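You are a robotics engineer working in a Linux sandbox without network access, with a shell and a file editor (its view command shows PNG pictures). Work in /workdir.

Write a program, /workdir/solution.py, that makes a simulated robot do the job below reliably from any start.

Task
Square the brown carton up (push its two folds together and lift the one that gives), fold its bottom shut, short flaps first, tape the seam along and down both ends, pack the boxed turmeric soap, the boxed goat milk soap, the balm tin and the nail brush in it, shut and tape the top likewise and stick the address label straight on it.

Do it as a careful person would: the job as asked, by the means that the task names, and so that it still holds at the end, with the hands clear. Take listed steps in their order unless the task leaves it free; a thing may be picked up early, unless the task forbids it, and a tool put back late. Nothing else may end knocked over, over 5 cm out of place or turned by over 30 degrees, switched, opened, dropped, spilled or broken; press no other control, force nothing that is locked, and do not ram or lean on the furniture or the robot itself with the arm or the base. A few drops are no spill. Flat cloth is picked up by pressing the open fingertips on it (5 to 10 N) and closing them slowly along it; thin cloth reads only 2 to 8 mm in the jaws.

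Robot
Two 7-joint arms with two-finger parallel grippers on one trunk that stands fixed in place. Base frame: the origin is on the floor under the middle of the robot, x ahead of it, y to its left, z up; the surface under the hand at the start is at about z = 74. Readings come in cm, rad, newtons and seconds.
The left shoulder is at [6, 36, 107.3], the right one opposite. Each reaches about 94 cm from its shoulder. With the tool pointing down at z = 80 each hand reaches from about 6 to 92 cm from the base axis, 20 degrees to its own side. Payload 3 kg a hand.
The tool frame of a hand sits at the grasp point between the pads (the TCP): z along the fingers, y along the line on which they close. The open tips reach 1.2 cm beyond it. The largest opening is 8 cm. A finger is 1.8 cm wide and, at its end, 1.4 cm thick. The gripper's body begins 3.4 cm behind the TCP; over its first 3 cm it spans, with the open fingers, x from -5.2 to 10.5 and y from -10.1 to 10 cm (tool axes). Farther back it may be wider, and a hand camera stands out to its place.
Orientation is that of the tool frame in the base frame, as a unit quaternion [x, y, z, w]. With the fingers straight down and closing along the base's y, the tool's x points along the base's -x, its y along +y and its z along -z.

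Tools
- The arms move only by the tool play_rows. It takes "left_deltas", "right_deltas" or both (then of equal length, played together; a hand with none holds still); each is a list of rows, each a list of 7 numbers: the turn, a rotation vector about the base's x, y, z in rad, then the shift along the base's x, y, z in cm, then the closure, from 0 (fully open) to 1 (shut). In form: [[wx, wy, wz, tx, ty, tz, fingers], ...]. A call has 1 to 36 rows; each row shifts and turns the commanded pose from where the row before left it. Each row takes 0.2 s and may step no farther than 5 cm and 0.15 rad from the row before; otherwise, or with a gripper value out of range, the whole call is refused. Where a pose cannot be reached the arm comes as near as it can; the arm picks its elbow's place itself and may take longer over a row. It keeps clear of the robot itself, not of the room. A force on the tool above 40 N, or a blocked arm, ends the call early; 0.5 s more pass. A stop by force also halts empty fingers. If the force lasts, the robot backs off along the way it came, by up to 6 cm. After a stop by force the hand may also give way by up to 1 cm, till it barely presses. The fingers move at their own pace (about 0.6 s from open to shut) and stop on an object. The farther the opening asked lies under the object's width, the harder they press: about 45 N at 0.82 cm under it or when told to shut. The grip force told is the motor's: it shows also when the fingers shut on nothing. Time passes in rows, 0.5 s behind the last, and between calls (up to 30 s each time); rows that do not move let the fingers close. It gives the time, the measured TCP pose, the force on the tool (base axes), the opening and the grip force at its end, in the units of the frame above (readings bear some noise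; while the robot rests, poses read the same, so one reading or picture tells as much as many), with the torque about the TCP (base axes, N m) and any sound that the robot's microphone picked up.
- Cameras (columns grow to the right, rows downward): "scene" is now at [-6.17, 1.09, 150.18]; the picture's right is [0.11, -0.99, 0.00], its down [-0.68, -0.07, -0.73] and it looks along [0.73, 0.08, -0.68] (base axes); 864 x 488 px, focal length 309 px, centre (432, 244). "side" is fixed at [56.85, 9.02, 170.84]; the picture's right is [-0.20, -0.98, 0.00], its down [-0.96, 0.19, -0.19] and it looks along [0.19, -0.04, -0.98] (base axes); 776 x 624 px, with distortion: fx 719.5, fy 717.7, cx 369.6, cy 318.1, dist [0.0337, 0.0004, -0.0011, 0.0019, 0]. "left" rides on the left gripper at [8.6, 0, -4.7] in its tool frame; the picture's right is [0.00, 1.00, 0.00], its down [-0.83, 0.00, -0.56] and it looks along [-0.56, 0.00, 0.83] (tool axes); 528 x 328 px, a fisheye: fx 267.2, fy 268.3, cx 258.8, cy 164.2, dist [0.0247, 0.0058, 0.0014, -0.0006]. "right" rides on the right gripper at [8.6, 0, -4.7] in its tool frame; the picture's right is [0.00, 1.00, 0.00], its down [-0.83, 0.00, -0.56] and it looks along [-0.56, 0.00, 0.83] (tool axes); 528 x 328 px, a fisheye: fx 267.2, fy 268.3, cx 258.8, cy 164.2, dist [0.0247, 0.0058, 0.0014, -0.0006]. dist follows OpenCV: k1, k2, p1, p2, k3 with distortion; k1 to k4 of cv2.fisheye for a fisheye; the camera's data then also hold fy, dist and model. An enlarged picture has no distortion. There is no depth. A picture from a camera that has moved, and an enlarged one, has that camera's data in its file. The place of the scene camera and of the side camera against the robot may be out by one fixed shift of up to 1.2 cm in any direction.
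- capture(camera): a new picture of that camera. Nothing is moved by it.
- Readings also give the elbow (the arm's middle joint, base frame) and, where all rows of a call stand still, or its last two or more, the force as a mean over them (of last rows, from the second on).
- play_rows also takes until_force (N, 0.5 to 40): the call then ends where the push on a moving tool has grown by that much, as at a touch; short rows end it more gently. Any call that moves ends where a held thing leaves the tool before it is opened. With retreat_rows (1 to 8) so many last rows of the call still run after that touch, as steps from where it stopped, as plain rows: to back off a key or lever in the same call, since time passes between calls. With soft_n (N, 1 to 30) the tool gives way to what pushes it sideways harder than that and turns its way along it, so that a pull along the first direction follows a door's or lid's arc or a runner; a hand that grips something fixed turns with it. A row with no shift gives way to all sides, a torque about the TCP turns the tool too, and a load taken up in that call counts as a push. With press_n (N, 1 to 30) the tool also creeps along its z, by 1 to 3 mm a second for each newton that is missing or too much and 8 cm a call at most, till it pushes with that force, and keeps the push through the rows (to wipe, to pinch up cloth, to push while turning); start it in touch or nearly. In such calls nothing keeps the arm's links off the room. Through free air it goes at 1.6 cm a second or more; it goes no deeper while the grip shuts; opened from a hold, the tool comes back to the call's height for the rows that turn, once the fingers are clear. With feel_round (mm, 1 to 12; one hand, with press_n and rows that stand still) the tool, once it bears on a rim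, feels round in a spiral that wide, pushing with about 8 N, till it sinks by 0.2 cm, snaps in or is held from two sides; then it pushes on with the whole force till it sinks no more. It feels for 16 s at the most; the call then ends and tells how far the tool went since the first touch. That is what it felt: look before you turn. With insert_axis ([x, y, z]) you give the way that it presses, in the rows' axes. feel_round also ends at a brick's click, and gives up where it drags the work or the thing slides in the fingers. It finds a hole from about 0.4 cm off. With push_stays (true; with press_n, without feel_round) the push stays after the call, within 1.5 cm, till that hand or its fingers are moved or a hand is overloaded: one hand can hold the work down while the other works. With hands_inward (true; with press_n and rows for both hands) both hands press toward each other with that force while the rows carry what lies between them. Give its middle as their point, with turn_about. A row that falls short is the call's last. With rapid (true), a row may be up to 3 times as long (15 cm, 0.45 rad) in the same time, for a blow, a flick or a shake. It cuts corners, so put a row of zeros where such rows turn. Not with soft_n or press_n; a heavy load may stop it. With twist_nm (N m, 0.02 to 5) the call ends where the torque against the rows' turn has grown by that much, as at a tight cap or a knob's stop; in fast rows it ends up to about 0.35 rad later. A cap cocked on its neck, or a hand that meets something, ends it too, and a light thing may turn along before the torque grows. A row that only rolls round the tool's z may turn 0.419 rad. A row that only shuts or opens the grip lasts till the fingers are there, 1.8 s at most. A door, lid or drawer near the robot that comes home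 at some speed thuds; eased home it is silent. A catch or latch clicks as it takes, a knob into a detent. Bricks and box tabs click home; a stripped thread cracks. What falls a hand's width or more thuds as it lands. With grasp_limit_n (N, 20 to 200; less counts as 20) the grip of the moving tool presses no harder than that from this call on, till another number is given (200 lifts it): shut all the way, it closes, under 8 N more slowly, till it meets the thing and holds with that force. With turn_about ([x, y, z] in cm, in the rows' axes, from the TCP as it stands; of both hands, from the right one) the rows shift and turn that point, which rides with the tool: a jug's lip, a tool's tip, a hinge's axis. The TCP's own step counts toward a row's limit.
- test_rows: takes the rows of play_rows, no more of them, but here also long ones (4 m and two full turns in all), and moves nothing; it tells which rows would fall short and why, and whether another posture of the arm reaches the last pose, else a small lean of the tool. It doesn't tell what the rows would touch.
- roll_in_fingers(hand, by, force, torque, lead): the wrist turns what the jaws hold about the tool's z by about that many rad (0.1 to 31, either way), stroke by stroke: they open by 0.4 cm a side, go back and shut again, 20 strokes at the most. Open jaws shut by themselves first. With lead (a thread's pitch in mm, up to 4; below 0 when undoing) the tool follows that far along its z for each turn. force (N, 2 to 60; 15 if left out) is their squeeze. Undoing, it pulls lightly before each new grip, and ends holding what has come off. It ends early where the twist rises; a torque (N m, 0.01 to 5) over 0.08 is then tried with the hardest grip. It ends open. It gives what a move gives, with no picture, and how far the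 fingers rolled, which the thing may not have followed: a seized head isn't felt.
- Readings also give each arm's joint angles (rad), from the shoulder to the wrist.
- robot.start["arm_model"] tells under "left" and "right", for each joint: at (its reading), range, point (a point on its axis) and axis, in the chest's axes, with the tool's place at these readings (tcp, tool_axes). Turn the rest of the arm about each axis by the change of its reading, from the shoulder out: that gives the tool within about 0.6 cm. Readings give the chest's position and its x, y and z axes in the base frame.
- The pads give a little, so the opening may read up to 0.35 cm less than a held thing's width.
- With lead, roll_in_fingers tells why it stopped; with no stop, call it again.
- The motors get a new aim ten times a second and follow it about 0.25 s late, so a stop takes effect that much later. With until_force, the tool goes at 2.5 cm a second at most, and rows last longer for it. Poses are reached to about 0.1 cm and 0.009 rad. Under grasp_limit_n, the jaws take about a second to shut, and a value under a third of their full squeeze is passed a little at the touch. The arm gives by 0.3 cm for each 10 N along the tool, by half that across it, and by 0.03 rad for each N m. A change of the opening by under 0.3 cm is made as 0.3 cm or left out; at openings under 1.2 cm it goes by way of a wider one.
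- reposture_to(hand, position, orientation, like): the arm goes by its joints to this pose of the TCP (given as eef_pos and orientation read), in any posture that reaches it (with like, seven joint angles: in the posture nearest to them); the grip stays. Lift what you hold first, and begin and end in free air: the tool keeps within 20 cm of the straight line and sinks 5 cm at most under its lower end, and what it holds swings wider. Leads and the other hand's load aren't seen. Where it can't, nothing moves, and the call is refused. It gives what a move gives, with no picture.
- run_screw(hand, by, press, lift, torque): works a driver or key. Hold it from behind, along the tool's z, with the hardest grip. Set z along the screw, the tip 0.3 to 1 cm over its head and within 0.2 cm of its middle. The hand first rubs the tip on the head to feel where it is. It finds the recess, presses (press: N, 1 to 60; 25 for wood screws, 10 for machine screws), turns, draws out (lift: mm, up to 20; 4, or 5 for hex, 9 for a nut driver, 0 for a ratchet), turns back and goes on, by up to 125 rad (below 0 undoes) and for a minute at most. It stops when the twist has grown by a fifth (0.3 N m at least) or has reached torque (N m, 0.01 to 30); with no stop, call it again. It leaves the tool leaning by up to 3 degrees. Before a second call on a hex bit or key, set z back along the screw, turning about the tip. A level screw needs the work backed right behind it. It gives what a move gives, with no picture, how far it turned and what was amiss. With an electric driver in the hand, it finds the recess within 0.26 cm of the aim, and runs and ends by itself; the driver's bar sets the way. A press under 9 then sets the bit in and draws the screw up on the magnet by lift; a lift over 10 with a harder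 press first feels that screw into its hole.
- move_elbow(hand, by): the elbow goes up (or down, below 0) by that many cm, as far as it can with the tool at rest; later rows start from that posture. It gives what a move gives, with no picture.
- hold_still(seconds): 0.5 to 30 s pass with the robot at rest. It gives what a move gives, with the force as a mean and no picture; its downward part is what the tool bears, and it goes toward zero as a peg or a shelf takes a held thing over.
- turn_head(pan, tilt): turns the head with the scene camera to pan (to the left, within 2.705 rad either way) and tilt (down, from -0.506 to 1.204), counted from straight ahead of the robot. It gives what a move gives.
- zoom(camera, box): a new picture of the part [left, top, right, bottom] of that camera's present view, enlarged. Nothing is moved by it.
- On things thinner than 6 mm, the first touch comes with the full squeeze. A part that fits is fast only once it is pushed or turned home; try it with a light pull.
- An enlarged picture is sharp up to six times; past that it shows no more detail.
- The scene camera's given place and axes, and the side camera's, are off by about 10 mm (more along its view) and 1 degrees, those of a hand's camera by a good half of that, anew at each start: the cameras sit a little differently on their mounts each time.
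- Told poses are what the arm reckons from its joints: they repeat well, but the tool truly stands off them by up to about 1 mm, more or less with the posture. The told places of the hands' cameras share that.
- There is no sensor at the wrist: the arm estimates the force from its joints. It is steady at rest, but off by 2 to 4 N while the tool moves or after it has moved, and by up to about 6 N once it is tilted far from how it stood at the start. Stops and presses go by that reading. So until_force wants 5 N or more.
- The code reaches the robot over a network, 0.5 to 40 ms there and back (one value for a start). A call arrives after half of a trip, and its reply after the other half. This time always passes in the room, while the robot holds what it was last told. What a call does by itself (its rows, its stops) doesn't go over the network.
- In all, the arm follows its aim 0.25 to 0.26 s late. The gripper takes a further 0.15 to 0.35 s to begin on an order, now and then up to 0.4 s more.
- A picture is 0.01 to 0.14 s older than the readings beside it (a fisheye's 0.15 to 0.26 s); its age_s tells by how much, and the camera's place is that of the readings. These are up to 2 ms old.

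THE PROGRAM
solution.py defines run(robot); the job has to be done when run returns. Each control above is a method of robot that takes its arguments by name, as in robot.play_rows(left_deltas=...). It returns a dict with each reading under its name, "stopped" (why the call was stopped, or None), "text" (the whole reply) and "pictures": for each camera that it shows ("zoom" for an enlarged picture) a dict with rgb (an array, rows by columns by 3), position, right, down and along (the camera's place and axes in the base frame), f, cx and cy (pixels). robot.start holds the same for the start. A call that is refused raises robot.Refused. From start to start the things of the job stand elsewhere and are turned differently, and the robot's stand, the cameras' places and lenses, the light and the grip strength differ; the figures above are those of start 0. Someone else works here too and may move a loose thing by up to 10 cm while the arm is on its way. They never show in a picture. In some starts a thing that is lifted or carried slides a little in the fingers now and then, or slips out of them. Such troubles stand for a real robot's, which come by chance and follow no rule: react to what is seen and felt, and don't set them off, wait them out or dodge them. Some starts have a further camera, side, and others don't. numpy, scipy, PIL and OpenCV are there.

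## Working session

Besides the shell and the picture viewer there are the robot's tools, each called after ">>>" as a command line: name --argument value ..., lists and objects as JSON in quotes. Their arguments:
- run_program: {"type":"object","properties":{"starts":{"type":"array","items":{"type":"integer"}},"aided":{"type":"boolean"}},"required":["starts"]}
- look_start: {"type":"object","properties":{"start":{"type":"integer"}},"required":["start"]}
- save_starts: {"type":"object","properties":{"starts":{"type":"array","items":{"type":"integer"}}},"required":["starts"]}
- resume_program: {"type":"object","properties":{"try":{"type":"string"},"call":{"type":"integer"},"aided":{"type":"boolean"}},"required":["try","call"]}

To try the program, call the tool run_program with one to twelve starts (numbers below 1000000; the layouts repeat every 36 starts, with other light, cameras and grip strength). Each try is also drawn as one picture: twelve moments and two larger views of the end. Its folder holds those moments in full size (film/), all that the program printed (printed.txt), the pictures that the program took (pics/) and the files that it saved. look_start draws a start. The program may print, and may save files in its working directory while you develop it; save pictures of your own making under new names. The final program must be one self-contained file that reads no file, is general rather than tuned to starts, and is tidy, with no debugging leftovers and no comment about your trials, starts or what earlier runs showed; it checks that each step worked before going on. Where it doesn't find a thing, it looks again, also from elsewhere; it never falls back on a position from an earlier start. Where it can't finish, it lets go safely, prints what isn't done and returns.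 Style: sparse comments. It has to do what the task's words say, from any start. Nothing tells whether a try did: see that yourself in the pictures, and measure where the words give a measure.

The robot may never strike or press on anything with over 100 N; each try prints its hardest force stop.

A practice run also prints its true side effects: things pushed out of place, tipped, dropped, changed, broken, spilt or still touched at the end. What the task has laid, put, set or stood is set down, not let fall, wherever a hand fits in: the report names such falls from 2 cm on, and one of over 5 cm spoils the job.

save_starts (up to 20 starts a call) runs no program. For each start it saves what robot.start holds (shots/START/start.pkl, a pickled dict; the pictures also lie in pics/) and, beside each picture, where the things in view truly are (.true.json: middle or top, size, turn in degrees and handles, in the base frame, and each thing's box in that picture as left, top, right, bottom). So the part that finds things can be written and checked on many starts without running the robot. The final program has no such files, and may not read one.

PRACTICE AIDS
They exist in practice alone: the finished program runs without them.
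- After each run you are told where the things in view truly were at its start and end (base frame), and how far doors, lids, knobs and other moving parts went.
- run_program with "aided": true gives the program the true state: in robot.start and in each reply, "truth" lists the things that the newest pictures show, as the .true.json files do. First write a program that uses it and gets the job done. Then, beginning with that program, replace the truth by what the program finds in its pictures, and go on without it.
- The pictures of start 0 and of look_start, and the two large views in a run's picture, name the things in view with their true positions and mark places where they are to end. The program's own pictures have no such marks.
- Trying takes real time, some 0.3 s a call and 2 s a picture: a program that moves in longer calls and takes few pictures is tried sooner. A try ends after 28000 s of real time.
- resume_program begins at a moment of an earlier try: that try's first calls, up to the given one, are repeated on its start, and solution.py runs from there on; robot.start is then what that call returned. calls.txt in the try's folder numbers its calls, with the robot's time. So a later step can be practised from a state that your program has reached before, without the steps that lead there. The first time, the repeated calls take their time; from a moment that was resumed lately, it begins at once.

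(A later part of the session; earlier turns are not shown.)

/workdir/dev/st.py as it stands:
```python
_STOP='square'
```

```bash
cd /workdir; cat src/f_job.py
```

```text
    # ---- picking things up

    def lift(self, h, pose, width, squeeze, way_up):
        """Grips the thing under the hand and raises it a little; lets go again if it doesn't come along."""
        arms, (p, R, closure) = self.arms, pose
        if arms.go(**{h: [(p + 4 * Z, R), (p,)]}, speed=1, until_force=12):
            self.taken[h] = self.lost.get(h, pose)
            arms.grip(h, 1, grasp_limit_n=squeeze)
            if arms.holds(h, width):
                with contextlib.suppress(Slipped):
                    arms.go(**{h: way_up}, speed=0.6, turn=0.06)
                if arms.holds(h, width):
                    self.lost.pop(h, None)
                    return True
                if arms.opening(h) > 0.5:
                    arms.go(**{h: [*way_up[::-1], (p, R)]}, speed=0.6, until_force=8)
            arms.release(h, closure)
            del self.taken[h]
        return False

    def put_back(self, h):
        """Sets the taken thing down where it belongs; if it has slipped out, that place is kept in mind."""
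        arms, (p, R, closure) = self.arms, self.taken[h]
        if arms.opening(h) > 0.5:
            arms.go(**{h: [(at_height(p, 99), R if h == 'left' else sideways(R)), (p + 10 * Z,)]}, speed=2.5)
            arms.go(**{h: (p + 2 * Z, R)}, speed=0.8)
            arms.go(**{h: (p + 0.05 * Z,)}, speed=0.5, until_force=10)
        else:
            self.lost[h] = self.taken[h]
        arms.release(h, closure)
        del self.taken[h]
        arms.rise(TABLE + 22, h)

    # ---- taping

    def take_gun(self):
        arms = self.arms
        for _ in range(5):
            gun = self.search_with('right', 'tape gun', at_height(self.mats['right'], 77), 170, locate_gun)
            arms.go(right=(at_height(gun, 84.4), tilted(-heading(gun[2])), 0.2))
            seen, share = fit(gun_solids, gun, (1, 1, 5), arms.look('right'), 'red', FINE)
            if share > 0.5 and np.linalg.norm(seen[:2] - gun[:2]) < 1:
                p, R = at_height(seen, 77.4), tilted(-heading(seen[2]))
                way_up = [(p + up * Z, sideways(R, lean)) for up, lean in ((0.4, 0), (1.8, 20), (2.9, 40), (10, 40))]
                if self.lift('right', (p, R, 0.2), HANDLE, 200, way_up):
                    return
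            arms.rise(TABLE + 18, 'right')
        raise Failed('the tape gun cannot be taken')

    def fetch_gun(self):
        """Brings the gun upright beside the carton and sees how it sits in the fingers."""
        arms = self.arms
        for _ in range(4):
            self.slip = np.zeros(3)
            self.take_gun()
            p, R = self.gun_at(15, 7, 90)
            arms.go(right=[(vec(64, -36, 102),), (p - 16 * self.box.v, R)], speed=2.5)
            self.find_box()
            p, R = arms.measured('right')
            arms.go_towards(viewing(p + 4 * Z, unit(self.box.v - self.box.u), -40, 26))
            self.slip, share = locate_held_gun(arms.look('left'), p, R)
            if arms.holds('right', HANDLE) and share > 0.5 and (np.abs(self.slip) < (1.2, 0.8, 9)).all():
                return
            self.put_back('right')
        raise Failed('the tape gun does not stay in the fingers')

    def gun_at(self, along, up, slope):
        """The right hand's pose with the gun's roller there and its handle raised by slope."""
        box = self.box
        nose, face = box.u * cos(slope) - Z * sin(slope), box.u * sin(slope) + Z * cos(slope)
        return allowing_for(self.slip, box.top(along, 0, up) - 17.6 * nose + 3.45 * face, frame(box.v, -nose))

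    def meet_wall(self, side, start, up, slope):
        """Feels with the roller for the far (1) or near (-1) wall; gives where it bears on it."""
        arms, twists = self.arms, []
        for along in np.arange(start, start - 2.6, -0.25):
            arms.go(right=self.gun_at(side * along, up, slope), speed=0.3)
            twists.append(-side * arms.torque('right') @ self.box.v)
            if twists[-1] - min(twists) > 0.4:
                return side * along
        raise Failed('the tape gun does not meet the wall')

    def tape_wall(self, side, start, heights, slope):
        """Presses the tape on at one height after the other, harder till more is heard to come off the roll."""
        arms = self.arms
        arms.heard.clear()
        wall = self.meet_wall(side, start, heights[0], slope)
        for count, up in enumerate(heights, 1):
            for depth in (0.45, 0.85, 1.25):
                if arms.heard['rip'] < count:
                    arms.go(right=[self.gun_at(wall + side * gap, up, slope) for gap in (0.1, -depth)], speed=0.5)
        return wall - 0.4 * side

    def roll(self, path, up, idle):
        """Rolls along the seam and keeps the push near 10 N; gives the height that it has come to."""
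        for along, slope in path:
            self.arms.go(right=self.gun_at(along, up, slope), speed=0.7)
            if not HANDLE - 0.45 < self.arms.opening('right') < HANDLE + 0.12:
                raise Failed('the tape gun catches on the carton')
            up += np.clip(0.02 * (self.arms.force('right')[2] - idle - 10), -0.2, 0.3)
        return up

    def lay_strip(self):
        """Rolls up the far wall, along the seam and down the near wall, while the left hand holds the flaps."""
        arms, box, gun = self.arms, self.box, self.gun_at

        def astride(up):
            R = rot(box.v, -35) @ tilted(-box.u)
            return box.top(-3, 0, up) - R @ vec(0.9, 0, TIP), R, 0

        def aside(along, across, up):
            R = frame(-box.v * cos(55) - Z * sin(55), box.v * sin(55) - Z * cos(55))
            return box.top(along, across, up) - R @ vec(0.9, 0, TIP), R, 0.5

        arms.go(astride(8))
        arms.go(astride(-1.2), speed=0.6)
        arms.go(right=[gun(15.5, 5, 90), gun(15, -4.3, 102)], speed=1.5)
        idle = arms.force('right')[2]
        far = self.tape_wall(1, 13.7, (-4.3, -2.8, -1.1), 102)
        corner = ((0.5, -0.2, 102), (0.5, 0.8, 98), (-0.5, 1.3, 92), (-1.5, 1.3, 86))
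        arms.go(right=[gun(far + ahead, up, slope) for ahead, up, slope in corner], speed=0.4)
        for up in np.arange(1, -0.2, -0.15):
            arms.go(right=gun(far - 1.5, up, 86), speed=0.3)
            if arms.force('right')[2] - idle > 6:
                break
        up = self.roll(((9, 86), (7.8, 86), (6.5, 86)), up, idle)
        arms.go(astride(2), speed=0.7)
        arms.go([(astride(4)[0] + 6 * box.v - box.u,), aside(-2, 11, 4), aside(0, 5.8, 1.5)])
        arms.go(aside(0, 5.8, -0.8), speed=0.5)
        up = self.roll(((5.5, 86), (2, 82), (-2, 76), (-6, 68), (-9.5, 61)), up, idle) - 0.75
        corner = ((-10.8, 0.8, 62), (-11.9, 1, 58), (-12.8, 0.3, 45), (-13.3, -1, 28))
        arms.go(right=[gun(along, up + height, slope) for along, height, slope in corner], speed=0.6, turn=0.08)
        near = self.tape_wall(-1, 13, (-1, -2.3, -4.2), 28)
        arms.heard.clear()
        for slope in (42, 47, 51, 54, 57, 60):
            arms.go(right=gun(near, -4.2, slope), speed=0.5, turn=0.06)
            if 'snap' in arms.heard:
                break
        arms.go(right=gun(-16, -4.2, slope), speed=0.6)
        p, R = gun(-16, -2, slope)
        arms.go([aside(0, 7, 3), aside(-3, 16, 10)], (p - 14 * box.v + 5 * box.u, R), speed=2)
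        arms.go(right=(vec(60, -36, 100), sideways(tilted(-X))), speed=2.5)

    def tape(self):
        arms = self.arms
        if not self.strip_laid:
            self.fetch_gun()
            self.lay_strip()
            self.strip_laid = True
            self.put_back('right')
        box = self.box
        arms.go_towards(viewing(box.top(-11, 0, -3), -box.u, -25, 24), viewing(box.top(11.3, 0, -3), rot(Z, -50) @ box.u, -12, 19))
        near, far = arms.look(*HANDS)
        self.circle_round()
        box.short_flaps[:] = 90
        box = self.find_box((None, None, 90, 90))
        self.strip_laid = False
        down = np.linspace(1, 3.6, 7)
        if min(box.long_flaps) < 65 or not taped([near, far, *self.views], box, np.arange(-10, 11), 0):
            raise Failed('the seam is not taped shut')
        if not (taped([near], box, -11.3, down) and taped([far], box, 11.3, down)):
            raise Failed('the tape does not reach down both ends')
        box.long_flaps[:] = 90

    # ---- packing

    def find_good(self, name):
        """Also renews the places of the goods that stand round it."""
        def locate(*where):
            found = {other: locate_good(other, *where) for other in GOODS if other not in self.packed}
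            self.goods.update({other: x for other, (x, share) in found.items() if share > SEEN})
            return found[name]
        return self.search_with('left', name, at_height(self.mats['left'], MAT + 2), 200, locate)

    def round_about(self, name):
        """What stands round one of the goods: the label feeder, the carton, the wall and the other goods."""
        blocks = [(self.feeder, 12, 11.8, FEEDER), (self.box.x, 25, 29, self.box.height + 10), (vec(60, 72, 0), 80, 40, 200)]
        return blocks + [(x, GOODS[other].length, GOODS[other].width, MAT + GOODS[other].height)
                         for other, x in self.goods.items() if other not in {name} | self.packed]

    def grasp(self, name, x, tilt):
        """The way of taking one of the goods that leaves the hand most room, and that room."""
        good, obstacles = GOODS[name], self.round_about(name)
        opening = min(good.width + 2.2, 8)

        def option(yaw, lean):
            R = rot(heading(yaw), lean) @ tilted(heading(yaw), tilt)
            lowest = np.abs(R[2]) @ vec(0.9, opening / 2 + 1.4, TIP)
            pose = at_height(x, x[3] + max(good.height - good.depth, lowest + 0.2)), R, 1 - opening / 8
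            room = min(clearance(hand_points(*pose), obstacles), 1.5)
            return room - 0.07 * abs(lean), pose, room

        yaws = range(0, 300, 15) if name == 'balm tin' else [yaw for yaw in x[2] + np.arange(-180, 361, 180) if -10 < yaw < 300]
        return max((option(yaw, lean) for yaw in yaws for lean in (0, 10, -10)), key=lambda result: result[0])[1:]

    def drag_clear(self, name, x, tilt):
        """Draws one of the goods by its top to a place on the mat where the fingers fit round it."""
        arms, good, mat = self.arms, GOODS[name], self.mats['left']
        rim = at_height(x, MAT) + good.shape[:, :2] @ rot(Z, -x[2])[:2]

        def worth(shift):
            overhang = np.abs((at_height(x, 0) + shift - at_height(mat, 0)) @ rot(Z, mat[2]))[:2] + 2.5 - np.divide(MATS['left'], 2)
            overlap = -clearance(np.vstack([rim + shift / 2, rim + shift]), self.round_about(name))
            room = self.grasp(name, x + np.r_[shift[:2], 0, 0], tilt)[1]
            return room - 0.15 * np.linalg.norm(shift) - 2 * max(*overhang, overlap, 0)

        shift = max((far * heading(way) for far in (2, 3.5, 5, 7) for way in range(0, 360, 30)), key=worth)
        _, R, _ = self.grasp(name, x + np.r_[shift[:2], 0, 0], tilt)[0]
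        p = at_height(x, x[3] + good.height + np.abs(R[2]) @ vec(0.9, 1.4, TIP))
        arms.go([(p + 13 * Z, R, 1), (p + Z,)])
        arms.go([(p - 0.7 * Z,), (p - 0.7 * Z + shift,)], speed=0.4)

    def take_good(self, name, tilt):
        arms, good = self.arms, GOODS[name]
        for _ in range(6):
            x = self.find_good(name)
            (p, R, closure), room = self.grasp(name, x, tilt)
            if room < 0.1:
                self.drag_clear(name, x, tilt)
            else:
                arms.go([(p + 14 * Z, R, closure), (p + 7 * Z,)])
                seen, share = fit(good.solids, x, (0.6, 0.6, 5, 0.2), arms.look('left'), good.tone, FINE)
                still_there = share > 0.4 and np.linalg.norm(seen[:2] - x[:2]) < 1
                if still_there and self.lift('left', (p, R, closure), good.width, 20, [(p + 4 * Z,)]):
                    return
            arms.rise(TABLE + 20, 'left')
        raise Failed(f'the {name} cannot be taken')

    def stow(self, name, across, base, tilt):
        """Sets the held thing down in the carton; False if it has slipped or doesn't get down there."""
        arms, good = self.arms, GOODS[name]
        arms.rise(95.5, 'left')
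        arms.go((at_height(self.box.top(0, across), 95.5), tilted(np.sign(across) * self.box.v, tilt)))
        x, share = locate_standing(arms.look(*HANDS), [self.box.x], UPRIGHT)
        if share > SEEN:
            self.box = Carton(x, UPRIGHT)
        if not arms.holds('left', good.width):
            return False
        p = at_height(self.box.top(0, across), base + good.height - good.depth)
        arms.go((at_height(p, 89), tilted(np.sign(across) * self.box.v, tilt)), speed=2)
        arms.go((p,), speed=1, until_force=8)
        if arms.pose['left'][0][2] > p[2] + 1.5:
            arms.rise(98, 'left')
            return False
        if 'soap' in name:
            arms.go((arms.pose['left'][0] - 1.2 * self.box.v,), speed=0.4)
        arms.release('left', self.taken.pop('left')[2])
        self.packed.add(name)
        arms.go([(arms.pose['left'][0] + 4 * Z,), (at_height(p, 98),)], speed=1.5)
        return True

    def pack(self):
        """Stacks the soaps and the brush against the right wall and stands the tin beside them."""
        arms = self.arms
        arms.go_towards(PARKED['left'], viewing(self.box.top(), -self.box.v, -20, 38))
        arms.raise_elbow()
        label = self.find_label()
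        self.feeder = label[:3] + np.r_[2.6 * heading(label[2])[:2], 0]
        for name, across, base, tilt in PACKING:
            for _ in range(4):
                if name not in self.packed:
                    self.take_good(name, tilt)
                    if not self.stow(name, across, base, tilt):
                        self.put_back('left')
            if name not in self.packed:
                raise Failed(f'the {name} does not go in')
        arms.grip('left', 0, grasp_limit_n=200)
        self.find_box()

    # ---- labelling

    def find_label(self):
        middle = vec(self.mats['left'][0] + 18, self.mats['left'][1] - 7, FEEDER)
        return self.search_with('left', 'label', middle, 180, locate_label)

    @staticmethod
    def pinching(tip, ahead, slope, closure=1):
        """A hand's pose for holding a sheet by its faces, the fingers pointing ahead and down by slope."""
        R = frame(ahead * cos(slope) - Z * sin(slope), np.cross(ahead, Z))
        return tip - TIP * R[:, 2], R, closure

    def peel_label(self):
        arms = self.arms
        arms.go(right=PARKED['right'])
        x = self.find_label()

        def peeling(ahead, up, closure=1):
            return self.pinching(at_height(x, FEEDER + up) + (ahead - LABEL[0] / 2) * heading(x[2]), heading(x[2]), 44, closure)

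        arms.go([peeling(-4, 8, 0.6), peeling(-2, 0.2, 0.6)])
        arms.go(peeling(1.55, 0.2, 0.6), speed=0.7)
        arms.go([peeling(1.55, 0.2, 0.8)] * 3 + [peeling(1.9, 1.3, 0.8)], speed=0.4)
        arms.go(peeling(2, 1.7))
        arms.grip('left', 1)
        self.label = 'held'
        arms.go([peeling(*point) for point in ((2.7, 4), (3, 7), (2, 10), (-4, 14))], speed=0.8)

    def take_label(self):
        """Brings the label over the carton and sees how it sits in the fingers."""
        arms = self.arms
        for _ in range(3):
            if not self.label:
                self.peel_label()
            box = self.find_box()
            watching = viewing(box.top(2.6, ASIDE, 11), rot(Z, -55) @ box.u, -20, 25)
            arms.go(self.pinching(box.top(-1, ASIDE, 14), box.u, 40), watching[:2] + (1,), speed=2)
            self.slip, share = locate_held_label(arms.look('right'), *arms.measured('left'))
            if share > 0.5:
                return
            self.label = None
        raise Failed('the label does not come off its feeder')

    def pressing(self, along, up, lean=0, across=ASIDE):
        box = self.box
        R = frame(lean * (0.5 * box.v - 0.2 * box.u) - Z, box.u)
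        return box.top(along, across, up + 0.7) - TIP * R[:, 2], R, 1

    def lay_label(self):
        """Lays the label on the left half of the top; the right hand pins its end while the left lets go."""
        arms, box, pressing = self.arms, self.box, self.pressing

        def laying(along, up, slope):
            return allowing_for(self.slip, *self.pinching(box.top(along, ASIDE, up), box.u, slope)[:2])

        arms.go(right=(box.top(8, -14, 14), tilted(box.u)))
        arms.go([laying(*point) for point in ((-1, 8, 45), (-1.5, 6.5, 45), (-3, 4, 47), (-3.6, 2.05, 47))], speed=0.6)
        self.label = 'laid'
        arms.go(right=[pressing(8, 8, 1, -4), pressing(4.2, 3, 1)])
        arms.go(right=pressing(4.2, -0.7, 1), speed=0.5)
        p, R, _ = arms.pose['left']
        apart = R[:, 1] * np.sign(R[2, 1])
        arms.go([(p + apart / 2, R, 0.87), (p + apart, R, 0.75)], speed=0.3)
        arms.go((p + apart - 5 * box.u + 0.5 * Z,), speed=0.4)
        arms.go((p + 8 * (Z + box.v - box.u),))

    def stick_label(self):
        arms, pressing = self.arms, self.pressing
        if self.label != 'laid':
            self.take_label()
            self.lay_label()
        arms.go(PARKED['left'], pressing(4.2, 2, 1))
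        for along in (2, 0, -2.2, -4.4):
            arms.go(right=[pressing(along, 2), pressing(along, 0.5)], speed=1)
            arms.go(right=[pressing(along, -1.1)] * 3 + [pressing(along, 2)], speed=0.5)
        arms.rise(self.box.height + 20)

    def check_label(self):
        box = self.find_box()
        x, share = locate_label(self.views, box.top(0, ASIDE), 4, box.top()[2])
        if share < 0.5 or abs(wrap(x[2] - box.x[2], 180)) > 6:
            raise Failed('the label is not seen lying straight on the top')


def run(robot):
    job = Job(robot)
    steps = [('survey the table', job.survey),
             ('open the folds', job.open_folds),
             ('square the carton up', job.square),
             ('stand it on end', job.stand_up),
             ("fold the bottom's short flaps", job.fold_short_flaps),
             ("fold the bottom's long flaps", job.fold_long_flaps),
             ('tape the bottom', job.tape),
             ('turn the carton over', job.turn_over),
             ('spread the top flaps', job.spread_flaps),
             ('pack the goods', job.pack),
             ("fold the top's short flaps", job.fold_short_flaps),
             ("fold the top's long flaps", job.fold_long_flaps),
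             ('tape the top', job.tape),
             ('stick the label on', job.stick_label),
             ('check the label', job.check_label)]
    for i, (_, step) in enumerate(steps):
        try:
            job.attempt(step)
        except Failed as trouble:
            print(f'Stopped: {trouble}. Not done: {"; ".join(name for name, _ in steps[i:])}.')
            return
    print('The carton is packed, taped and labelled.')
```

```bash
cd /workdir; cat dev/b.sh dev/dbg.py dev/stop.py dev/off.py dev/sum.sh dev/g.sh dev/final.sh; ls runs/090_start143 runs/090_start143/pics runs/090_start145 | head -80; cat runs/090_start143/printed.txt runs/090_start145/printed.txt
```

```text
#!/bin/bash
cd /workdir; dev/mk.sh src/*.py dev/dbg.py "$@"
import sys as _sys
np.set_printoptions(precision=2, suppress=True, linewidth=220)
_D=open('dbg.txt','w'); _T={}
def dbg(*a):
    r=_REC[0]; _print(f'[{r._k if r else 0}]',*a,file=_D,flush=True)
def _where():
    f=_sys._getframe(2); o=[]
    while f and len(o)<1:
        if 'self' in f.f_locals and isinstance(f.f_locals['self'],Job) and f.f_code.co_name not in ('search','search_with','<lambda>'): o.append(f'{f.f_code.co_name}:{f.f_lineno}')
        f=f.f_back
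    return ' '.join(o)
def _carton():
    T={k[13:]:t for k,t in _T.items() if 'carton' in k}; s=''
    P={k:np.array(T[k]['centre']) for k in ('','back wall','left wall','right wall') if k in T}
    for a,b in (('left wall','right wall'),('','back wall')):
        if a in P and b in P: s+=f'mid {(P[a]+P[b])/2} '; break
    if '' in T: s+=f"front {T['']['centre']} yaw {T['']['yaw']} tilt {T[''].get('tilt')} "
    elif 'inside' in T: s+=f"in {T['inside']['top']} yaw {T['inside']['yaw']} "
    w=[T[k]['now'] if k!='back wall' else 180-T[k]['now'] for k in ('left wall','right wall','back wall') if k in T]
    return s+(f'th {w[0]:.1f} ' if w else '')+' '.join(f"{k[0] if k[:2]!='ba' else 'k'}{k.split()[1][0].upper()}{t['now']:.0f}" for k,t in sorted(T.items()) if 'flap' in k)
def _true(key):
    if key=='carton': return _carton()
    return ' '.join(f"{t.get('centre')} yaw {t.get('yaw')} tilt {t.get('tilt')} {t.get('handles','')}" for k,t in _T.items() if key in k)
def _hook():
    look,play=Arms.look,Arms.play
    def look2(self,*h):
        n=len(_SEEN); v=look(self,*h); _T.clear()
        for r in _SEEN[n:]: _T.update({t['name']:t for t in r})
        return v
    def play2(self,steps,options):
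        try: return play(self,steps,options)
        finally: note(self,steps)
    def note(self,steps):
        r=self.reply
        ex=[l for l in r['text'].split('\n') if not l.startswith(('t:','left_','right_','chest','head','left joints allow','right joints allow','stops so'))]
        dbg('  go',_where(),f"t{r['t']}",*[f"{h[0]} {np.array(r[h+'_eef_pos'])} F{np.round(r[h+'_force']).astype(int)} w{r[h+'_width']}"+(f" e{r['left_elbow'][1]:.0f}" if h=='left' else f" M{np.round(r['right_ft_torque'],1)}" if any(k in _where() for k in ('lay_','meet','roll','_gun','tape_wall')) else '') for h in HANDS if h in steps[0]],*(['>>']+ex if ex else []))
    Arms.look,Arms.play=look2,play2
    for name,key in (('locate_lying','carton'),('locate_standing','carton'),('locate_gun','tape gun'),('locate_label','address'),('locate_good',None)):
        def mk(f,name,key):
            def g(*a,**k):
                x,q=f(*a,**k); dbg('SEE',_where(),name[7:],x,'%.2f'%q,'| TRUE',_true(key or a[0])); return x,q
            return g
        globals()[name]=mk(globals()[name],name,key)
_fit=fit
def fit(*a,**k):
    x,q=_fit(*a,**k)
    if isinstance(_sys._getframe(1).f_locals.get('self'),Job): dbg('FIT',(lambda:_where())(),x,'%.2f'%q)
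    return x,q
def _more():
    def mk(name,key):
        f=globals()[name]
        def g(views,p,R):
            x,q=f(views,p,R); t=_T.get(key)
            dbg('SEE',name[7:],x,'%.2f'%q,*(['| TRUE',R.T@(np.array(t.get('handles',[t['centre']])[0])-p),R.T@(np.array(t['centre'])-p),t.get('yaw'),t.get('tilt')] if t else [])); return x,q
        globals()[name]=g
    mk('locate_held_gun','red tape gun'); mk('locate_held_label','address label')
    tp=taped
    def tp2(views,box,along,down):
        r=tp(views,box,along,down); dbg('TAPED',np.mean(along),r); return r
    globals()['taped']=tp2
    at,lg=Job.attempt,Job.let_go
    def at2(self,step):
        at(self,step); dbg('DONE',step.__name__,self.arms.reply['t'])
    def lg2(self):
        import traceback; e=_sys.exc_info(); dbg('MISHAP',e[1],[f'{f.name}:{f.lineno}' for f in traceback.extract_tb(e[2])][1:4],self.arms.reply.get('stopped')); lg(self)
    Job.attempt,Job.let_go=at2,lg2
_more()
_SEEN=[]
_hook()
_at=Job.attempt
class _End(BaseException): pass
def _at2(self,step):
    _at(self,step)
    if step.__name__==_STOP and not _REC[0].replaying: raise _End
Job.attempt=_at2
_run=run
def run(robot):
    try: _run(robot)
    except _End: pass
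import sys,glob,time; sys.path.insert(0,'/workdir/dev')
import cam
for f in sorted(glob.glob('/workdir/src/[a-d]_*.py')): exec(compile(open(f).read(),f,'exec'))
np.set_printoptions(precision=2, suppress=True, linewidth=170)
def load(name,want=None):
    L=cam.logs(name); eyes={}; V={'left':[],'right':[]}; T={t['name']:t for t in L[0].get('truth',[])}
    last=L[0]
    for i,(nm,kw,r) in enumerate(L[1:],1):
        if isinstance(r,dict) and 'left_width' in r: last=r
        if nm=='capture' and kw['camera'] in V:
            h=kw['camera']; s=r['pictures'][h]
            if h not in eyes: eyes[h]=Eye(s)
            if want and not want(i): continue
            v=View(eyes[h],s,last[h+'_width']); v.n=i; v.h=h; v.reply=last; v.truth={t['name']:t for t in r.get('truth',[])}
            V[h].append(v)
            for k,t in v.truth.items(): T.setdefault(k,t)
    return V,eyes,T
def draw(v,solids=None,tone=None):
    im=v.rgb[:,:,::-1].astype(np.uint8).copy() if tone is None else cv2.cvtColor((v.tone(tone)*255).astype(np.uint8),cv2.COLOR_GRAY2BGR)
    im[~v.valid]=im[~v.valid]//2+np.array([90,0,0],np.uint8)
    if solids is not None:
        e,t,p,n=v.outline(solids)
        for q in p: cv2.circle(im,(int(round(q[0])),int(round(q[1]))),1,(255,0,255),-1)
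    cv2.putText(im,f'{v.n}{v.h[0]}',(3,16),0,.6,(0,255,255),2)
    return im
def show(ims,cols=3,w=520,out='/workdir/dev/s.png'):
    ims=[cv2.resize(i,(w,int(i.shape[0]*w/i.shape[1])),interpolation=cv2.INTER_AREA) for i in ims]
    H=max(i.shape[0] for i in ims); S=np.zeros(((len(ims)+cols-1)//cols*H,cols*w,3),np.uint8)
    for k,i in enumerate(ims): S[k//cols*H:k//cols*H+i.shape[0],k%cols*w:k%cols*w+w]=i
    cv2.imwrite(out,S)
SURVEY=sorted(x.split('/')[-1] for x in glob.glob('/workdir/runs/061_*'))
def calib(V,E):
    for h,size in (('left',(24,19)),('right',(33,19))):
        P,q=spot(V[h][:1],'green',rectangle(*size),[MAT],vec(70,32*SIDE[h]),14,gap=1.2)
        x,q2=fit(lambda x:[slab(x,*size,TABLE,MAT)],P,(2,2,8),V[h],'green',eye=E[h],reaches=(20,14,9,5,3,3))
        if q<.7 or q2<.7: print('calib',h,q,q2)
def ortho(v,o,yaw,rx,ry,k=25):
    a=np.arange(rx[0]*k,rx[1]*k)/k; b=np.arange(ry[1]*k,ry[0]*k,-1)/k
    P=o+a[None,:,None]*heading(yaw)+b[:,None,None]*heading(yaw+90)
    uv=v.project(P).astype(np.float32); im=cv2.remap(v.rgb[:,:,::-1].astype(np.uint8),uv[...,0],uv[...,1],cv2.INTER_CUBIC)
    st=2 if k>=12 else 5
    for i in range(int(np.ceil(rx[0]/st))*st,int(rx[1])+1,st):
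        x=int((i-rx[0])*k); cv2.line(im,(x,0),(x,8),(255,255,0),1); cv2.putText(im,str(i),(x-6,20),0,.38,(0,255,255),1)
    for i in range(int(np.ceil(ry[0]/st))*st,int(ry[1])+1,st):
        y=int((ry[1]-i)*k); cv2.line(im,(0,y),(8,y),(255,255,0),1); cv2.putText(im,str(i),(10,y+4),0,.38,(0,255,255),1)
    return im
#!/bin/bash
# sum.sh RUNPREFIX : one-line state and mishaps per try
for d in /workdir/runs/$1*; do echo "== $(basename $d): $(grep DONE $d/dbg.txt | tail -1) | $(tail -1 $d/printed.txt | cut -c1-90)"; grep -E "MISHAP|False|leant|thud|left the" $d/dbg.txt | sed -e 's/  */ /g; s/ go / /; s/(the readings.*//' | cut -c1-${2:-210} | head -${3:-8}; done
#!/bin/bash
# g.sh RUN A B [WIDTH]
awk -F'[][]' -v a=$2 -v b=$3 '($2>=a && $2<=b)' /workdir/runs/$1/dbg.txt | sed -e 's/  */ /g; s/\[ /[/g; s/ go / /; s/ t[0-9.]* / /' | cut -c1-${4:-150}
#!/bin/bash
cd /workdir; cat src/*.py > solution.py; python3 -m py_compile solution.py && echo built; rm -rf __pycache__
runs/090_start143:
calls.txt
film.png
printed.txt
solution.py

runs/090_start145:
calls.txt
film.png
printed.txt
solution.py
Stopped: the tape gun cannot be seen. Not done: tape the bottom; turn the carton over; spread the top flaps; pack the goods; fold the top's short flaps; fold the top's long flaps; tape the top; stick the label on; check the label.
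The carton is packed, taped and labelled.ls: cannot access 'runs/090_start143/pics': No such file or directory
```

```bash
cd /workdir; cat dev/mk.sh dev/rec.py dev/cam.py; head -c 1500 runs/090_start145/calls.txt; echo; grep -n "grasp_limit" runs/090_start145/calls.txt | cut -c1-200 | head -40; df -h /workdir | tail -1
```

```text
#!/bin/bash
# usage: mk.sh files... [@try call]
cd /workdir; F=(); LOG=None; N=0
while [ $# -gt 0 ]; do case $1 in @*) LOG="'/workdir/runs/${1:1}/log.pkl'"; N=$2; shift;; *) F+=($1);; esac; shift; done
cat "${F[@]}" dev/rec.py > solution.py; echo "run=_wrap(run,$LOG,$N)" >> solution.py; python3 -m py_compile solution.py; rm -rf __pycache__
import pickle as _pk, os as _os
class _Rec:
    """dev only: logs replies; on a resume, replays the logged ones first"""
    def __init__(s,robot,log=None,n=0):
        s._r=robot; s.Refused=robot.Refused; s._old=[]; s._n=n; s._k=0; s._f=open('log.pkl','wb'); s.start=robot.start; s._warned=False
        if log:
            f=open(log,'rb')
            while True:
                try: s._old.append(_pk.load(f))
                except EOFError: break
            s.start=s._old.pop(0)
        _pk.dump(s.start,s._f)
    @property
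    def replaying(s): return s._k<s._n
    def __getattr__(s,name):
        def call(**kw):
            if s._k<s._n:
                nm,okw,r=s._old.pop(0)
                assert nm==name,('replay differs',s._k+1,nm,name)
                if not s._warned and not _same(okw,kw): _print('!! replay args differ at call',s._k+1,name); s._warned=True
            else:
                try: r=getattr(s._r,name)(**kw)
                except s.Refused as e: r=('refused',str(e))
            s._k+=1
            if name=='capture' and '_SEEN' in globals(): _SEEN.append(r.get('truth') or [])
            _pk.dump((name,kw,r),s._f); s._f.flush()
            if isinstance(r,tuple): raise s.Refused(r[1])
            return r
        return call
def _same(a,b):
    if set(a)!=set(b): return False
    for k in a:
        try:
            if np.shape(a[k])!=np.shape(b[k]) or not np.allclose(a[k],b[k],atol=2e-2): return False
        except TypeError:
            if a[k]!=b[k]: return False
    return True
_print=print
_REC=[None]
def print(*a,**k):
    r=_REC[0]
    if r is not None and r.replaying: return
    _print(f'[{r._k if r else 0}]',*a,**k,flush=True)
def _wrap(fn,log,n):
    def run(robot):
        _REC[0]=_Rec(robot,log,n); fn(_REC[0])
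    return run
import numpy as np, cv2, json, pickle
def load(png):
    c=json.load(open(png[:-4]+'.json'))
    for k in ('position','right','down','along','dist'):
        if k in c: c[k]=np.array(c[k],float)
    c['rgb']=cv2.imread(png)[:,:,::-1].copy(); return c
def logs(name):
    f=open(f'/workdir/runs/{name}/log.pkl','rb'); L=[]
    while True:
        try: L.append(pickle.load(f))
        except EOFError: return L
def project(c,P):
    d=np.asarray(P,float)-c['position']; z=np.maximum(d@c['along'],1e-3); x=d@c['right']/z; y=d@c['down']/z
    if c.get('model')=='fisheye':
        r=np.maximum(np.hypot(x,y),1e-9); t=np.arctan(r); k=c['dist']; t2=t*t
        s=t*(1+t2*(k[0]+t2*(k[1]+t2*(k[2]+t2*k[3]))))/r; x,y=x*s,y*s
    elif 'dist' in c:
        k=c['dist']; r2=x*x+y*y; s=1+r2*(k[0]+r2*(k[1]+r2*k[4]))
        x,y=x*s+2*k[2]*x*y+k[3]*(r2+2*x*x),y*s+k[2]*(r2+2*y*y)+2*k[3]*x*y
    return np.stack([c['cx']+c['f']*x,c['cy']+c.get('fy',c['f'])*y],-1)
def ray(c,u,v):
    d=c['along']+c['right']*(u-c['cx'])/c['f']+c['down']*(v-c['cy'])/c['f']; return d/np.linalg.norm(d)
def hit(c,u,v,z):
    d=ray(c,u,v); return c['position']+d*(z-c['position'][2])/d[2]
def ortho(c,o,e1,e2,r1,r2,k=20,grid=True):
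    """picture right=e1, up=e2, ranges r1,r2 in cm about o"""
    a=np.arange(r1[0]*k,r1[1]*k)/k; b=np.arange(r2[1]*k,r2[0]*k,-1)/k
    P=np.asarray(o,float)+a[None,:,None]*np.asarray(e1,float)+b[:,None,None]*np.asarray(e2,float)
    uv=project(c,P).astype(np.float32); im=cv2.remap(c['rgb'][:,:,::-1].copy(),uv[...,0],uv[...,1],cv2.INTER_CUBIC)
    if grid:
        g=im.copy(); st=1 if k>=25 else 2 if k>=12 else 5
        for i in range(int(np.ceil(r1[0]/st))*st,int(r1[1])+1,st):
            x=int((i-r1[0])*k); cv2.line(g,(x,0),(x,im.shape[0]),(255,255,0),1)
        for i in range(int(np.ceil(r2[0]/st))*st,int(r2[1])+1,st):
            y=int((r2[1]-i)*k); cv2.line(g,(0,y),(im.shape[1],y),(255,255,0),1)
        im=cv2.addWeighted(im,.75,g,.25,0)
        for i in range(int(np.ceil(r1[0]/st))*st,int(r1[1])+1,st): cv2.putText(im,str(i),(int((i-r1[0])*k)-6,12),0,.38,(0,255,255),1)
        for i in range(int(np.ceil(r2[0]/st))*st,int(r2[1])+1,st): cv2.putText(im,str(i),(1,int((r2[1]-i)*k)+4),0,.38,(0,255,255),1)
    return im
1 1.6 s play_rows
2 2.6 s hold_still
3 2.7 s capture
4 5.1 s play_rows
5 6.1 s hold_still
6 6.2 s capture
7 8.0 s play_rows
8 9.7 s play_rows
9 10.8 s hold_still
10 10.8 s capture
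11 10.9 s capture
12 12.7 s play_rows
13 14.7 s play_rows
14 15.4 s play_rows
15 16.4 s hold_still
16 16.5 s capture
17 16.5 s capture
18 18.5 s play_rows
19 20.0 s play_rows
20 21.0 s play_rows
21 22.0 s hold_still
22 22.1 s capture
23 22.1 s capture
24 23.3 s play_rows
25 24.2 s play_rows
26 25.2 s hold_still
27 25.2 s capture
28 25.3 s capture
29 26.9 s play_rows
30 28.4 s play_rows
31 29.2 s play_rows
32 30.3 s hold_still
33 30.3 s capture
34 30.3 s capture
35 31.7 s play_rows
36 33.0 s play_rows
37 34.4 s play_rows
38 35.7 s play_rows
39 36.8 s play_rows
40 37.9 s hold_still
41 37.9 s capture
42 38.0 s capture
43 39.9 s play_rows
44 40.8 s play_rows
45 41.8 s hold_still
46 41.9 s capture
47 41.9 s capture
48 43.8 s play_rows
49 44.8 s hold_still
50 44.9 s capture
51 44.9 s capture
52 46.6 s play_rows
53 47.9 s play_rows
54 50.6 s play_rows
55 51.8 s play_rows
56 54.0 s play_rows
57 55.0 s hold_still
58 55.0 s capture
59 55.1 s capture
60 57.1 s play_rows
61 58.8 s play_rows
62 59.8 s play_rows
63 60.9 s play_rows
64 64.0 s play_rows
65 64.9 s play_rows
66 67.7 s play_rows
67 74.2 s hold_still
68 77.0 s play_rows
69 78.1 s play_rows
70 79.6 s play_rows
71 80.5 s play_rows
72 82.3 s play_rows
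73 83.4 s play_rows
74 84.4 s hold_still
75 84.4 s capture
76 84.5 s capture
77 88.0 s reposture_to
78 89
/dev/vda        252G  3.4G   78G   5% /
```

View /workdir/runs/090_start145/film.png

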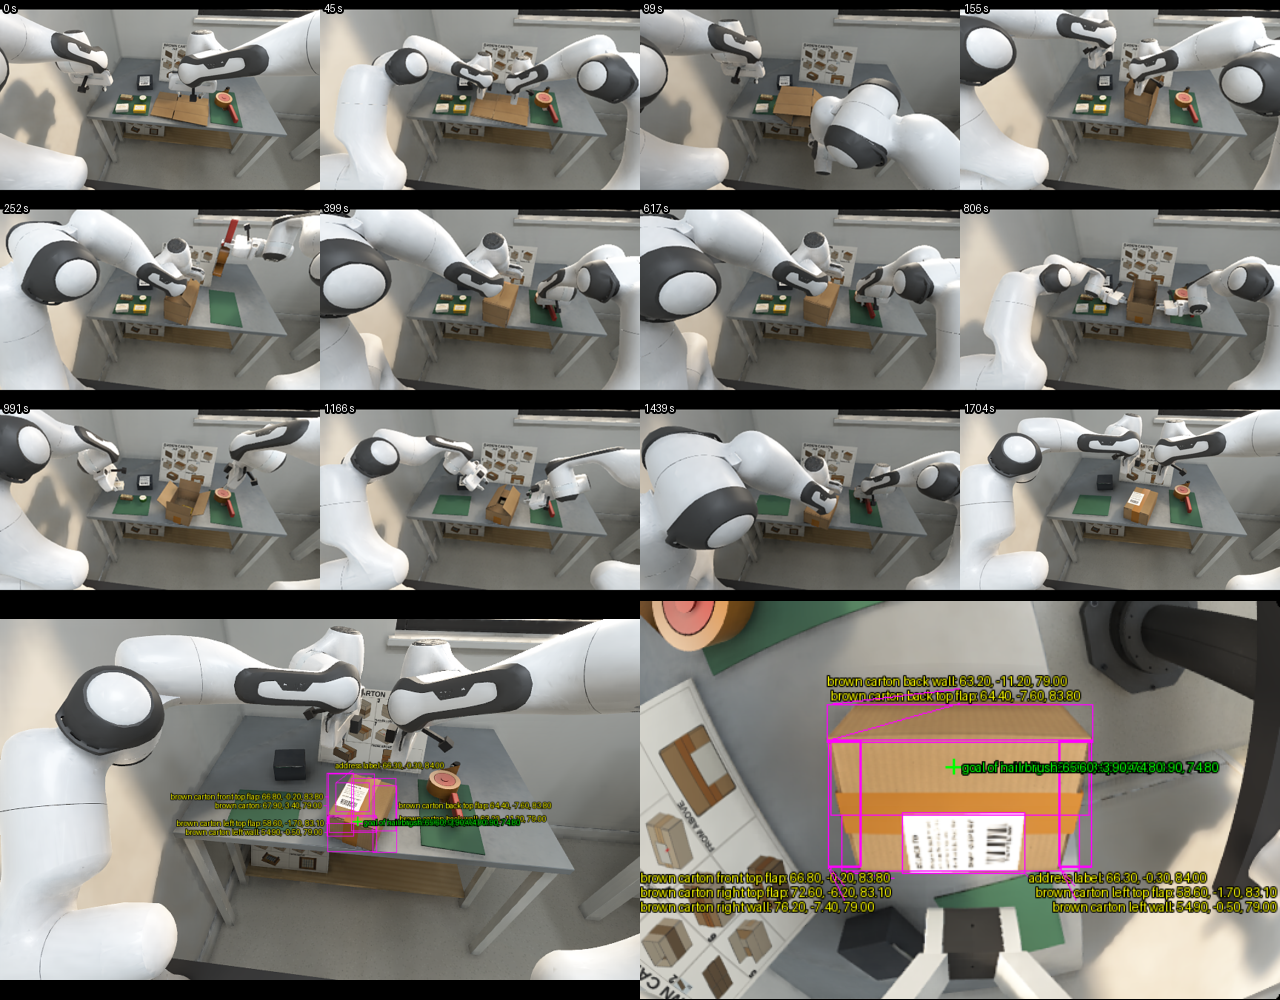

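```bash
cd /workdir; cp solution.py dev/final_c12.py; echo "_STOP='tape'" > dev/st.py; dev/b.sh dev/st.py dev/stop.py; tail -3 solution.py
```

```text
        _REC[0]=_Rec(robot,log,n); fn(_REC[0])
    return run
run=_wrap(run,None,0)
```

>>> run_program --starts '[143,151,145]' --aided true

```text
start 143: the program ran to its end; ended at 352 s after 227 calls; force stops 0; side effects: none; picture: runs/091_start143/film.png
truly, at the start (base frame, cm): brown carton middle [71.6, 3.0, 74.2], turned -90.0 degrees; boxed turmeric soap middle [61.8, 23.0, 75.8], turned -87.0 degrees; brown carton inside top [67.3, 3.0, 81.8], turned -90.0 degrees; boxed goat milk soap middle [61.8, 35.0, 75.8], turned -83.0 degrees; balm tin middle [71.8, 22.5, 75.8], turned -90.0 degrees; nail brush middle [72.2, 34.5, 75.9], turned -96.0 degrees; address label middle [85.4, 24.5, 81.5], turned -90.0 degrees; brown carton back bottom flap middle [62.9, -12.0, 75.1], turned to 0.0 degrees (shut 90.0, open 0.0); brown carton right bottom flap middle [63.3, -15.5, 74.4], turned to -0.0 degrees (shut 90.0, open 0.0); brown carton back wall middle [71.6, -12.0, 75.1], turned to 178.0 degrees (shut 90.0, open 0.0); goods mat middle [67.0, 29.0, 74.2], turned -90.0 degrees; brown carton front bottom flap middle [62.9, 3.0, 74.2], turned to 0.0 degrees (shut 90.0, open 0.0); brown carton left bottom flap middle [63.3, 6.5, 74.8], turned to 0.0 degrees (shut 90.0, open 0.0); brown carton back top flap middle [80.2, -12.0, 75.1], turned to 0.0 degrees (shut 90.0, open 0.0); red tape gun middle [73.4, -36.6, 77.4], turned 10.0 degrees; brown carton left wall middle [71.6, 6.5, 74.8], turned to 2.0 degrees (shut 90.0, open 0.0)
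truly, at the end (base frame, cm): brown carton middle [68.2, 3.2, 86.4], turned 163.0 degrees; boxed turmeric soap middle [61.8, 23.0, 75.8], turned -87.0 degrees; brown carton inside top [65.9, -4.1, 90.6], turned 163.0 degrees; boxed goat milk soap middle [61.8, 35.0, 75.8], turned -83.0 degrees; balm tin middle [71.8, 22.5, 75.8], turned -90.0 degrees; nail brush middle [72.2, 34.5, 75.9], turned -96.0 degrees; address label middle [85.4, 24.5, 81.5], turned -90.0 degrees; brown carton front bottom flap middle [67.0, -0.4, 91.2], turned to 90.5 degrees (shut 90.0, open 0.0); brown carton back bottom flap middle [64.5, -7.7, 91.2], turned to 90.4 degrees (shut 90.0, open 0.0); brown carton left bottom flap middle [72.8, -6.2, 90.6], turned to 92.8 degrees (shut 90.0, open 0.0); brown carton right bottom flap middle [58.7, -1.9, 90.6], turned to 93.2 degrees (shut 90.0, open 0.0); brown carton back wall middle [63.4, -11.4, 86.4], turned to 90.9 degrees (shut 90.0, open 0.0); brown carton right wall middle [55.1, -0.7, 86.4], turned to 89.1 degrees (shut 90.0, open 0.0); brown carton left wall middle [76.4, -7.4, 86.4], turned to 89.1 degrees (shut 90.0, open 0.0); brown carton front top flap middle [68.1, 3.1, 77.8], turned to 1.9 degrees (shut 90.0, open 0.0); brown carton back top flap middle [63.4, -11.3, 77.8], turned to 0.5 degrees (shut 90.0, open 0.0)
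truly, parts that move: brown carton back bottom flap turns from 90 (shut) to 0 (open) degrees: 0 at the start, -1.9 to 90.5 on the way, 90.4 at the end; brown carton right bottom flap turns from 90 (shut) to 0 (open) degrees: -0 at the start, -0 to 158.6 on the way, 93.2 at the end; brown carton back wall turns from 90 (shut) to 0 (open) degrees: 178 at the start, 45.5 to 178 on the way, 90.9 at the end; brown carton front bottom flap turns from 90 (shut) to 0 (open) degrees: 0 at the start, -0.5 to 90.5 on the way, 90.5 at the end; brown carton left bottom flap turns from 90 (shut) to 0 (open) degrees: 0 at the start, 0 to 156.4 on the way, 92.8 at the end; brown carton back top flap turns from 90 (shut) to 0 (open) degrees: 0 at the start, -0.3 to 1.5 on the way, 0.5 at the end; brown carton left wall turns from 90 (shut) to 0 (open) degrees: 2 at the start, 2 to 134.5 on the way, 89.1 at the end; brown carton left top flap turns from 90 (shut) to 0 (open) degrees: 0 at the start, 0 to 0 on the way, -0 at the end

start 151: the program ran to its end; ended at 356 s after 225 calls; force stops 0; side effects: none; picture: runs/091_start151/film.png
truly, at the start (base frame, cm): brown carton middle [68.8, -0.1, 74.2], turned -81.0 degrees; boxed turmeric soap middle [62.3, 24.5, 75.8], turned -90.0 degrees; brown carton inside top [64.7, -0.7, 81.8], turned -81.0 degrees; boxed goat milk soap middle [62.9, 36.5, 75.8], turned -86.0 degrees; balm tin middle [72.2, 23.5, 75.8], turned -93.0 degrees; nail brush middle [73.3, 35.5, 75.9], turned -99.0 degrees; address label middle [84.9, 23.3, 81.5], turned -97.0 degrees; brown carton left bottom flap middle [60.2, 2.2, 74.8], turned to 0.0 degrees (shut 90.0, open 0.0); brown carton front bottom flap middle [60.3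, -1.4, 74.2], turned to 0.0 degrees (shut 90.0, open 0.0); brown carton back bottom flap middle [62.6, -16.2, 75.1], turned to 0.0 degrees (shut 90.0, open 0.0); brown carton left wall middle [68.3, 3.4, 74.8], turned to 2.0 degrees (shut 90.0, open 0.0); goods mat middle [67.8, 30.2, 74.2], turned -93.0 degrees; brown carton back wall middle [71.1, -14.9, 75.1], turned to 178.0 degrees (shut 90.0, open 0.0); brown carton left top flap middle [76.5, 4.7, 74.8], turned to 0.0 degrees (shut 90.0, open 0.0); brown carton front top flap middle [77.4, 1.2, 74.2], turned to 0.0 degrees (shut 90.0, open 0.0); brown carton back top flap middle [79.7, -13.6, 75.1], turned to 0.0 degrees (shut 90.0, open 0.0)
truly, at the end (base frame, cm): brown carton middle [68.6, 3.3, 86.4], turned 164.0 degrees; boxed turmeric soap middle [62.3, 24.5, 75.8], turned -90.0 degrees; brown carton inside top [66.4, -4.0, 90.6], turned 164.0 degrees; boxed goat milk soap middle [62.9, 36.5, 75.8], turned -86.0 degrees; balm tin middle [72.2, 23.5, 75.8], turned -93.0 degrees; nail brush middle [73.3, 35.5, 75.9], turned -99.0 degrees; address label middle [84.9, 23.3, 81.5], turned -97.0 degrees; brown carton front bottom flap middle [67.5, -0.3, 91.2], turned to 90.5 degrees (shut 90.0, open 0.0); brown carton back bottom flap middle [65.2, -7.7, 91.2], turned to 90.4 degrees (shut 90.0, open 0.0); brown carton left bottom flap middle [73.4, -6.0, 90.6], turned to 93.5 degrees (shut 90.0, open 0.0); brown carton right bottom flap middle [59.2, -2.0, 90.7], turned to 92.5 degrees (shut 90.0, open 0.0); brown carton back wall middle [64.1, -11.4, 86.4], turned to 90.8 degrees (shut 90.0, open 0.0); brown carton left wall middle [77.1, -7.2, 86.4], turned to 89.2 degrees (shut 90.0, open 0.0); brown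 carton right wall middle [55.6, -0.9, 86.4], turned to 89.2 degrees (shut 90.0, open 0.0); brown carton back top flap middle [64.1, -11.3, 77.8], turned to 0.7 degrees (shut 90.0, open 0.0); brown carton front top flap middle [68.6, 3.2, 77.8], turned to 1.5 degrees (shut 90.0, open 0.0)
truly, parts that move: brown carton left bottom flap turns from 90 (shut) to 0 (open) degrees: 0 at the start, 0 to 158.8 on the way, 93.5 at the end; brown carton front bottom flap turns from 90 (shut) to 0 (open) degrees: 0 at the start, 0 to 90.5 on the way, 90.5 at the end; brown carton back bottom flap turns from 90 (shut) to 0 (open) degrees: 0 at the start, -1.9 to 90.5 on the way, 90.4 at the end; brown carton left wall turns from 90 (shut) to 0 (open) degrees: 2 at the start, 2 to 135 on the way, 89.2 at the end; brown carton back wall turns from 90 (shut) to 0 (open) degrees: 178 at the start, 45 to 178 on the way, 90.8 at the end; brown carton left top flap turns from 90 (shut) to 0 (open) degrees: 0 at the start, 0 to 0 on the way, 0 at the end; brown carton front top flap turns from 90 (shut) to 0 (open) degrees: 0 at the start, 0 to 1.7 on the way, 1.5 at the end; brown carton back top flap turns from 90 (shut) to 0 (open) degrees: 0 at the start, 0 to 1.9 on the way, 0.7 at the end

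start 145: the program ran to its end; ended at 748 s after 458 calls; force stops 0; side effects: none; picture: runs/091_start145/film.png
truly, at the start (base frame, cm): brown carton middle [69.1, 3.4, 74.2], turned -98.0 degrees; boxed turmeric soap middle [61.9, 23.3, 75.8], turned -85.0 degrees; brown carton inside top [65.0, 4.0, 81.8], turned -98.0 degrees; boxed goat milk soap middle [61.4, 35.3, 75.8], turned -80.0 degrees; balm tin middle [71.9, 23.2, 75.8], turned -88.0 degrees; nail brush middle [71.8, 35.2, 75.9], turned -94.0 degrees; address label middle [85.9, 24.2, 81.5], turned -81.0 degrees; brown carton back bottom flap middle [58.5, -10.2, 75.1], turned to 0.0 degrees (shut 90.0, open 0.0); brown carton right bottom flap middle [58.4, -13.7, 74.4], turned to -0.0 degrees (shut 90.0, open 0.0); goods mat middle [66.8, 29.5, 74.2], turned -88.0 degrees; brown carton front bottom flap middle [60.6, 4.6, 74.2], turned to 0.0 degrees (shut 90.0, open 0.0); brown carton back wall middle [67.0, -11.4, 75.1], turned to 178.0 degrees (shut 90.0, open 0.0); brown carton left bottom flap middle [61.5, 8.1, 74.8], turned to 0.0 degrees (shut 90.0, open 0.0); brown carton left wall middle [69.6, 6.9, 74.8], turned to 2.0 degrees (shut 90.0, open 0.0); brown carton back top flap middle [75.6, -12.6, 75.1], turned to 0.0 degrees (shut 90.0, open 0.0); brown carton front top flap middle [77.7, 2.2, 74.2], turned to 0.0 degrees (shut 90.0, open 0.0)
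truly, at the end (base frame, cm): brown carton middle [65.0, 4.7, 86.4], turned 163.0 degrees; boxed turmeric soap middle [61.9, 23.3, 75.8], turned -85.0 degrees; brown carton inside top [62.8, -2.7, 90.6], turned 163.0 degrees; boxed goat milk soap middle [61.4, 35.3, 75.8], turned -80.0 degrees; balm tin middle [71.9, 23.2, 75.8], turned -88.0 degrees; nail brush middle [71.8, 35.2, 75.9], turned -94.0 degrees; address label middle [85.9, 24.2, 81.5], turned -81.0 degrees; brown carton right bottom flap middle [55.6, -0.6, 90.6], turned to 93.6 degrees (shut 90.0, open 0.0); brown carton back bottom flap middle [61.5, -6.3, 91.2], turned to 90.5 degrees (shut 90.0, open 0.0); brown carton front bottom flap middle [63.9, 1.0, 91.2], turned to 90.6 degrees (shut 90.0, open 0.0); red tape gun middle [76.4, -33.7, 77.4], turned 1.0 degrees; brown carton left bottom flap middle [69.8, -4.8, 90.5], turned to 94.6 degrees (shut 90.0, open 0.0); tape mat middle [72.4, -33.6, 74.2], turned -95.0 degrees; brown carton right wall middle [52.0, 0.6, 86.4], turned to 89.4 degrees (shut 90.0, open 0.0); brown carton back wall middle [60.4, -10.0, 86.4], turned to 90.6 degrees (shut 90.0, open 0.0); brown carton left wall middle [73.4, -5.9, 86.4], turned to 89.4 degrees (shut 90.0, open 0.0)
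truly, parts that move: brown carton back bottom flap turns from 90 (shut) to 0 (open) degrees: 0 at the start, -1.9 to 90.5 on the way, 90.5 at the end; brown carton right bottom flap turns from 90 (shut) to 0 (open) degrees: -0 at the start, -0.5 to 157.4 on the way, 93.6 at the end; brown carton front bottom flap turns from 90 (shut) to 0 (open) degrees: 0 at the start, 0 to 90.6 on the way, 90.6 at the end; brown carton back wall turns from 90 (shut) to 0 (open) degrees: 178 at the start, 45.2 to 178 on the way, 90.6 at the end; brown carton left bottom flap turns from 90 (shut) to 0 (open) degrees: 0 at the start, 0 to 157.2 on the way, 94.6 at the end; brown carton left wall turns from 90 (shut) to 0 (open) degrees: 2 at the start, 2 to 134.8 on the way, 89.4 at the end; brown carton back top flap turns from 90 (shut) to 0 (open) degrees: 0 at the start, -0.3 to 1.8 on the way, 0.7 at the end; brown carton front top flap turns from 90 (shut) to 0 (open) degrees: 0 at the start, -0.2 to 1.8 on the way, 1 at the end
[458] Stopped: the tape gun catches on the carton. Not done: tape the bottom; turn the carton over; spread the top flaps; pack the goods; fold the top's short flaps; fold the top's long flaps; tape the top; stick the label on; check the label.
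```

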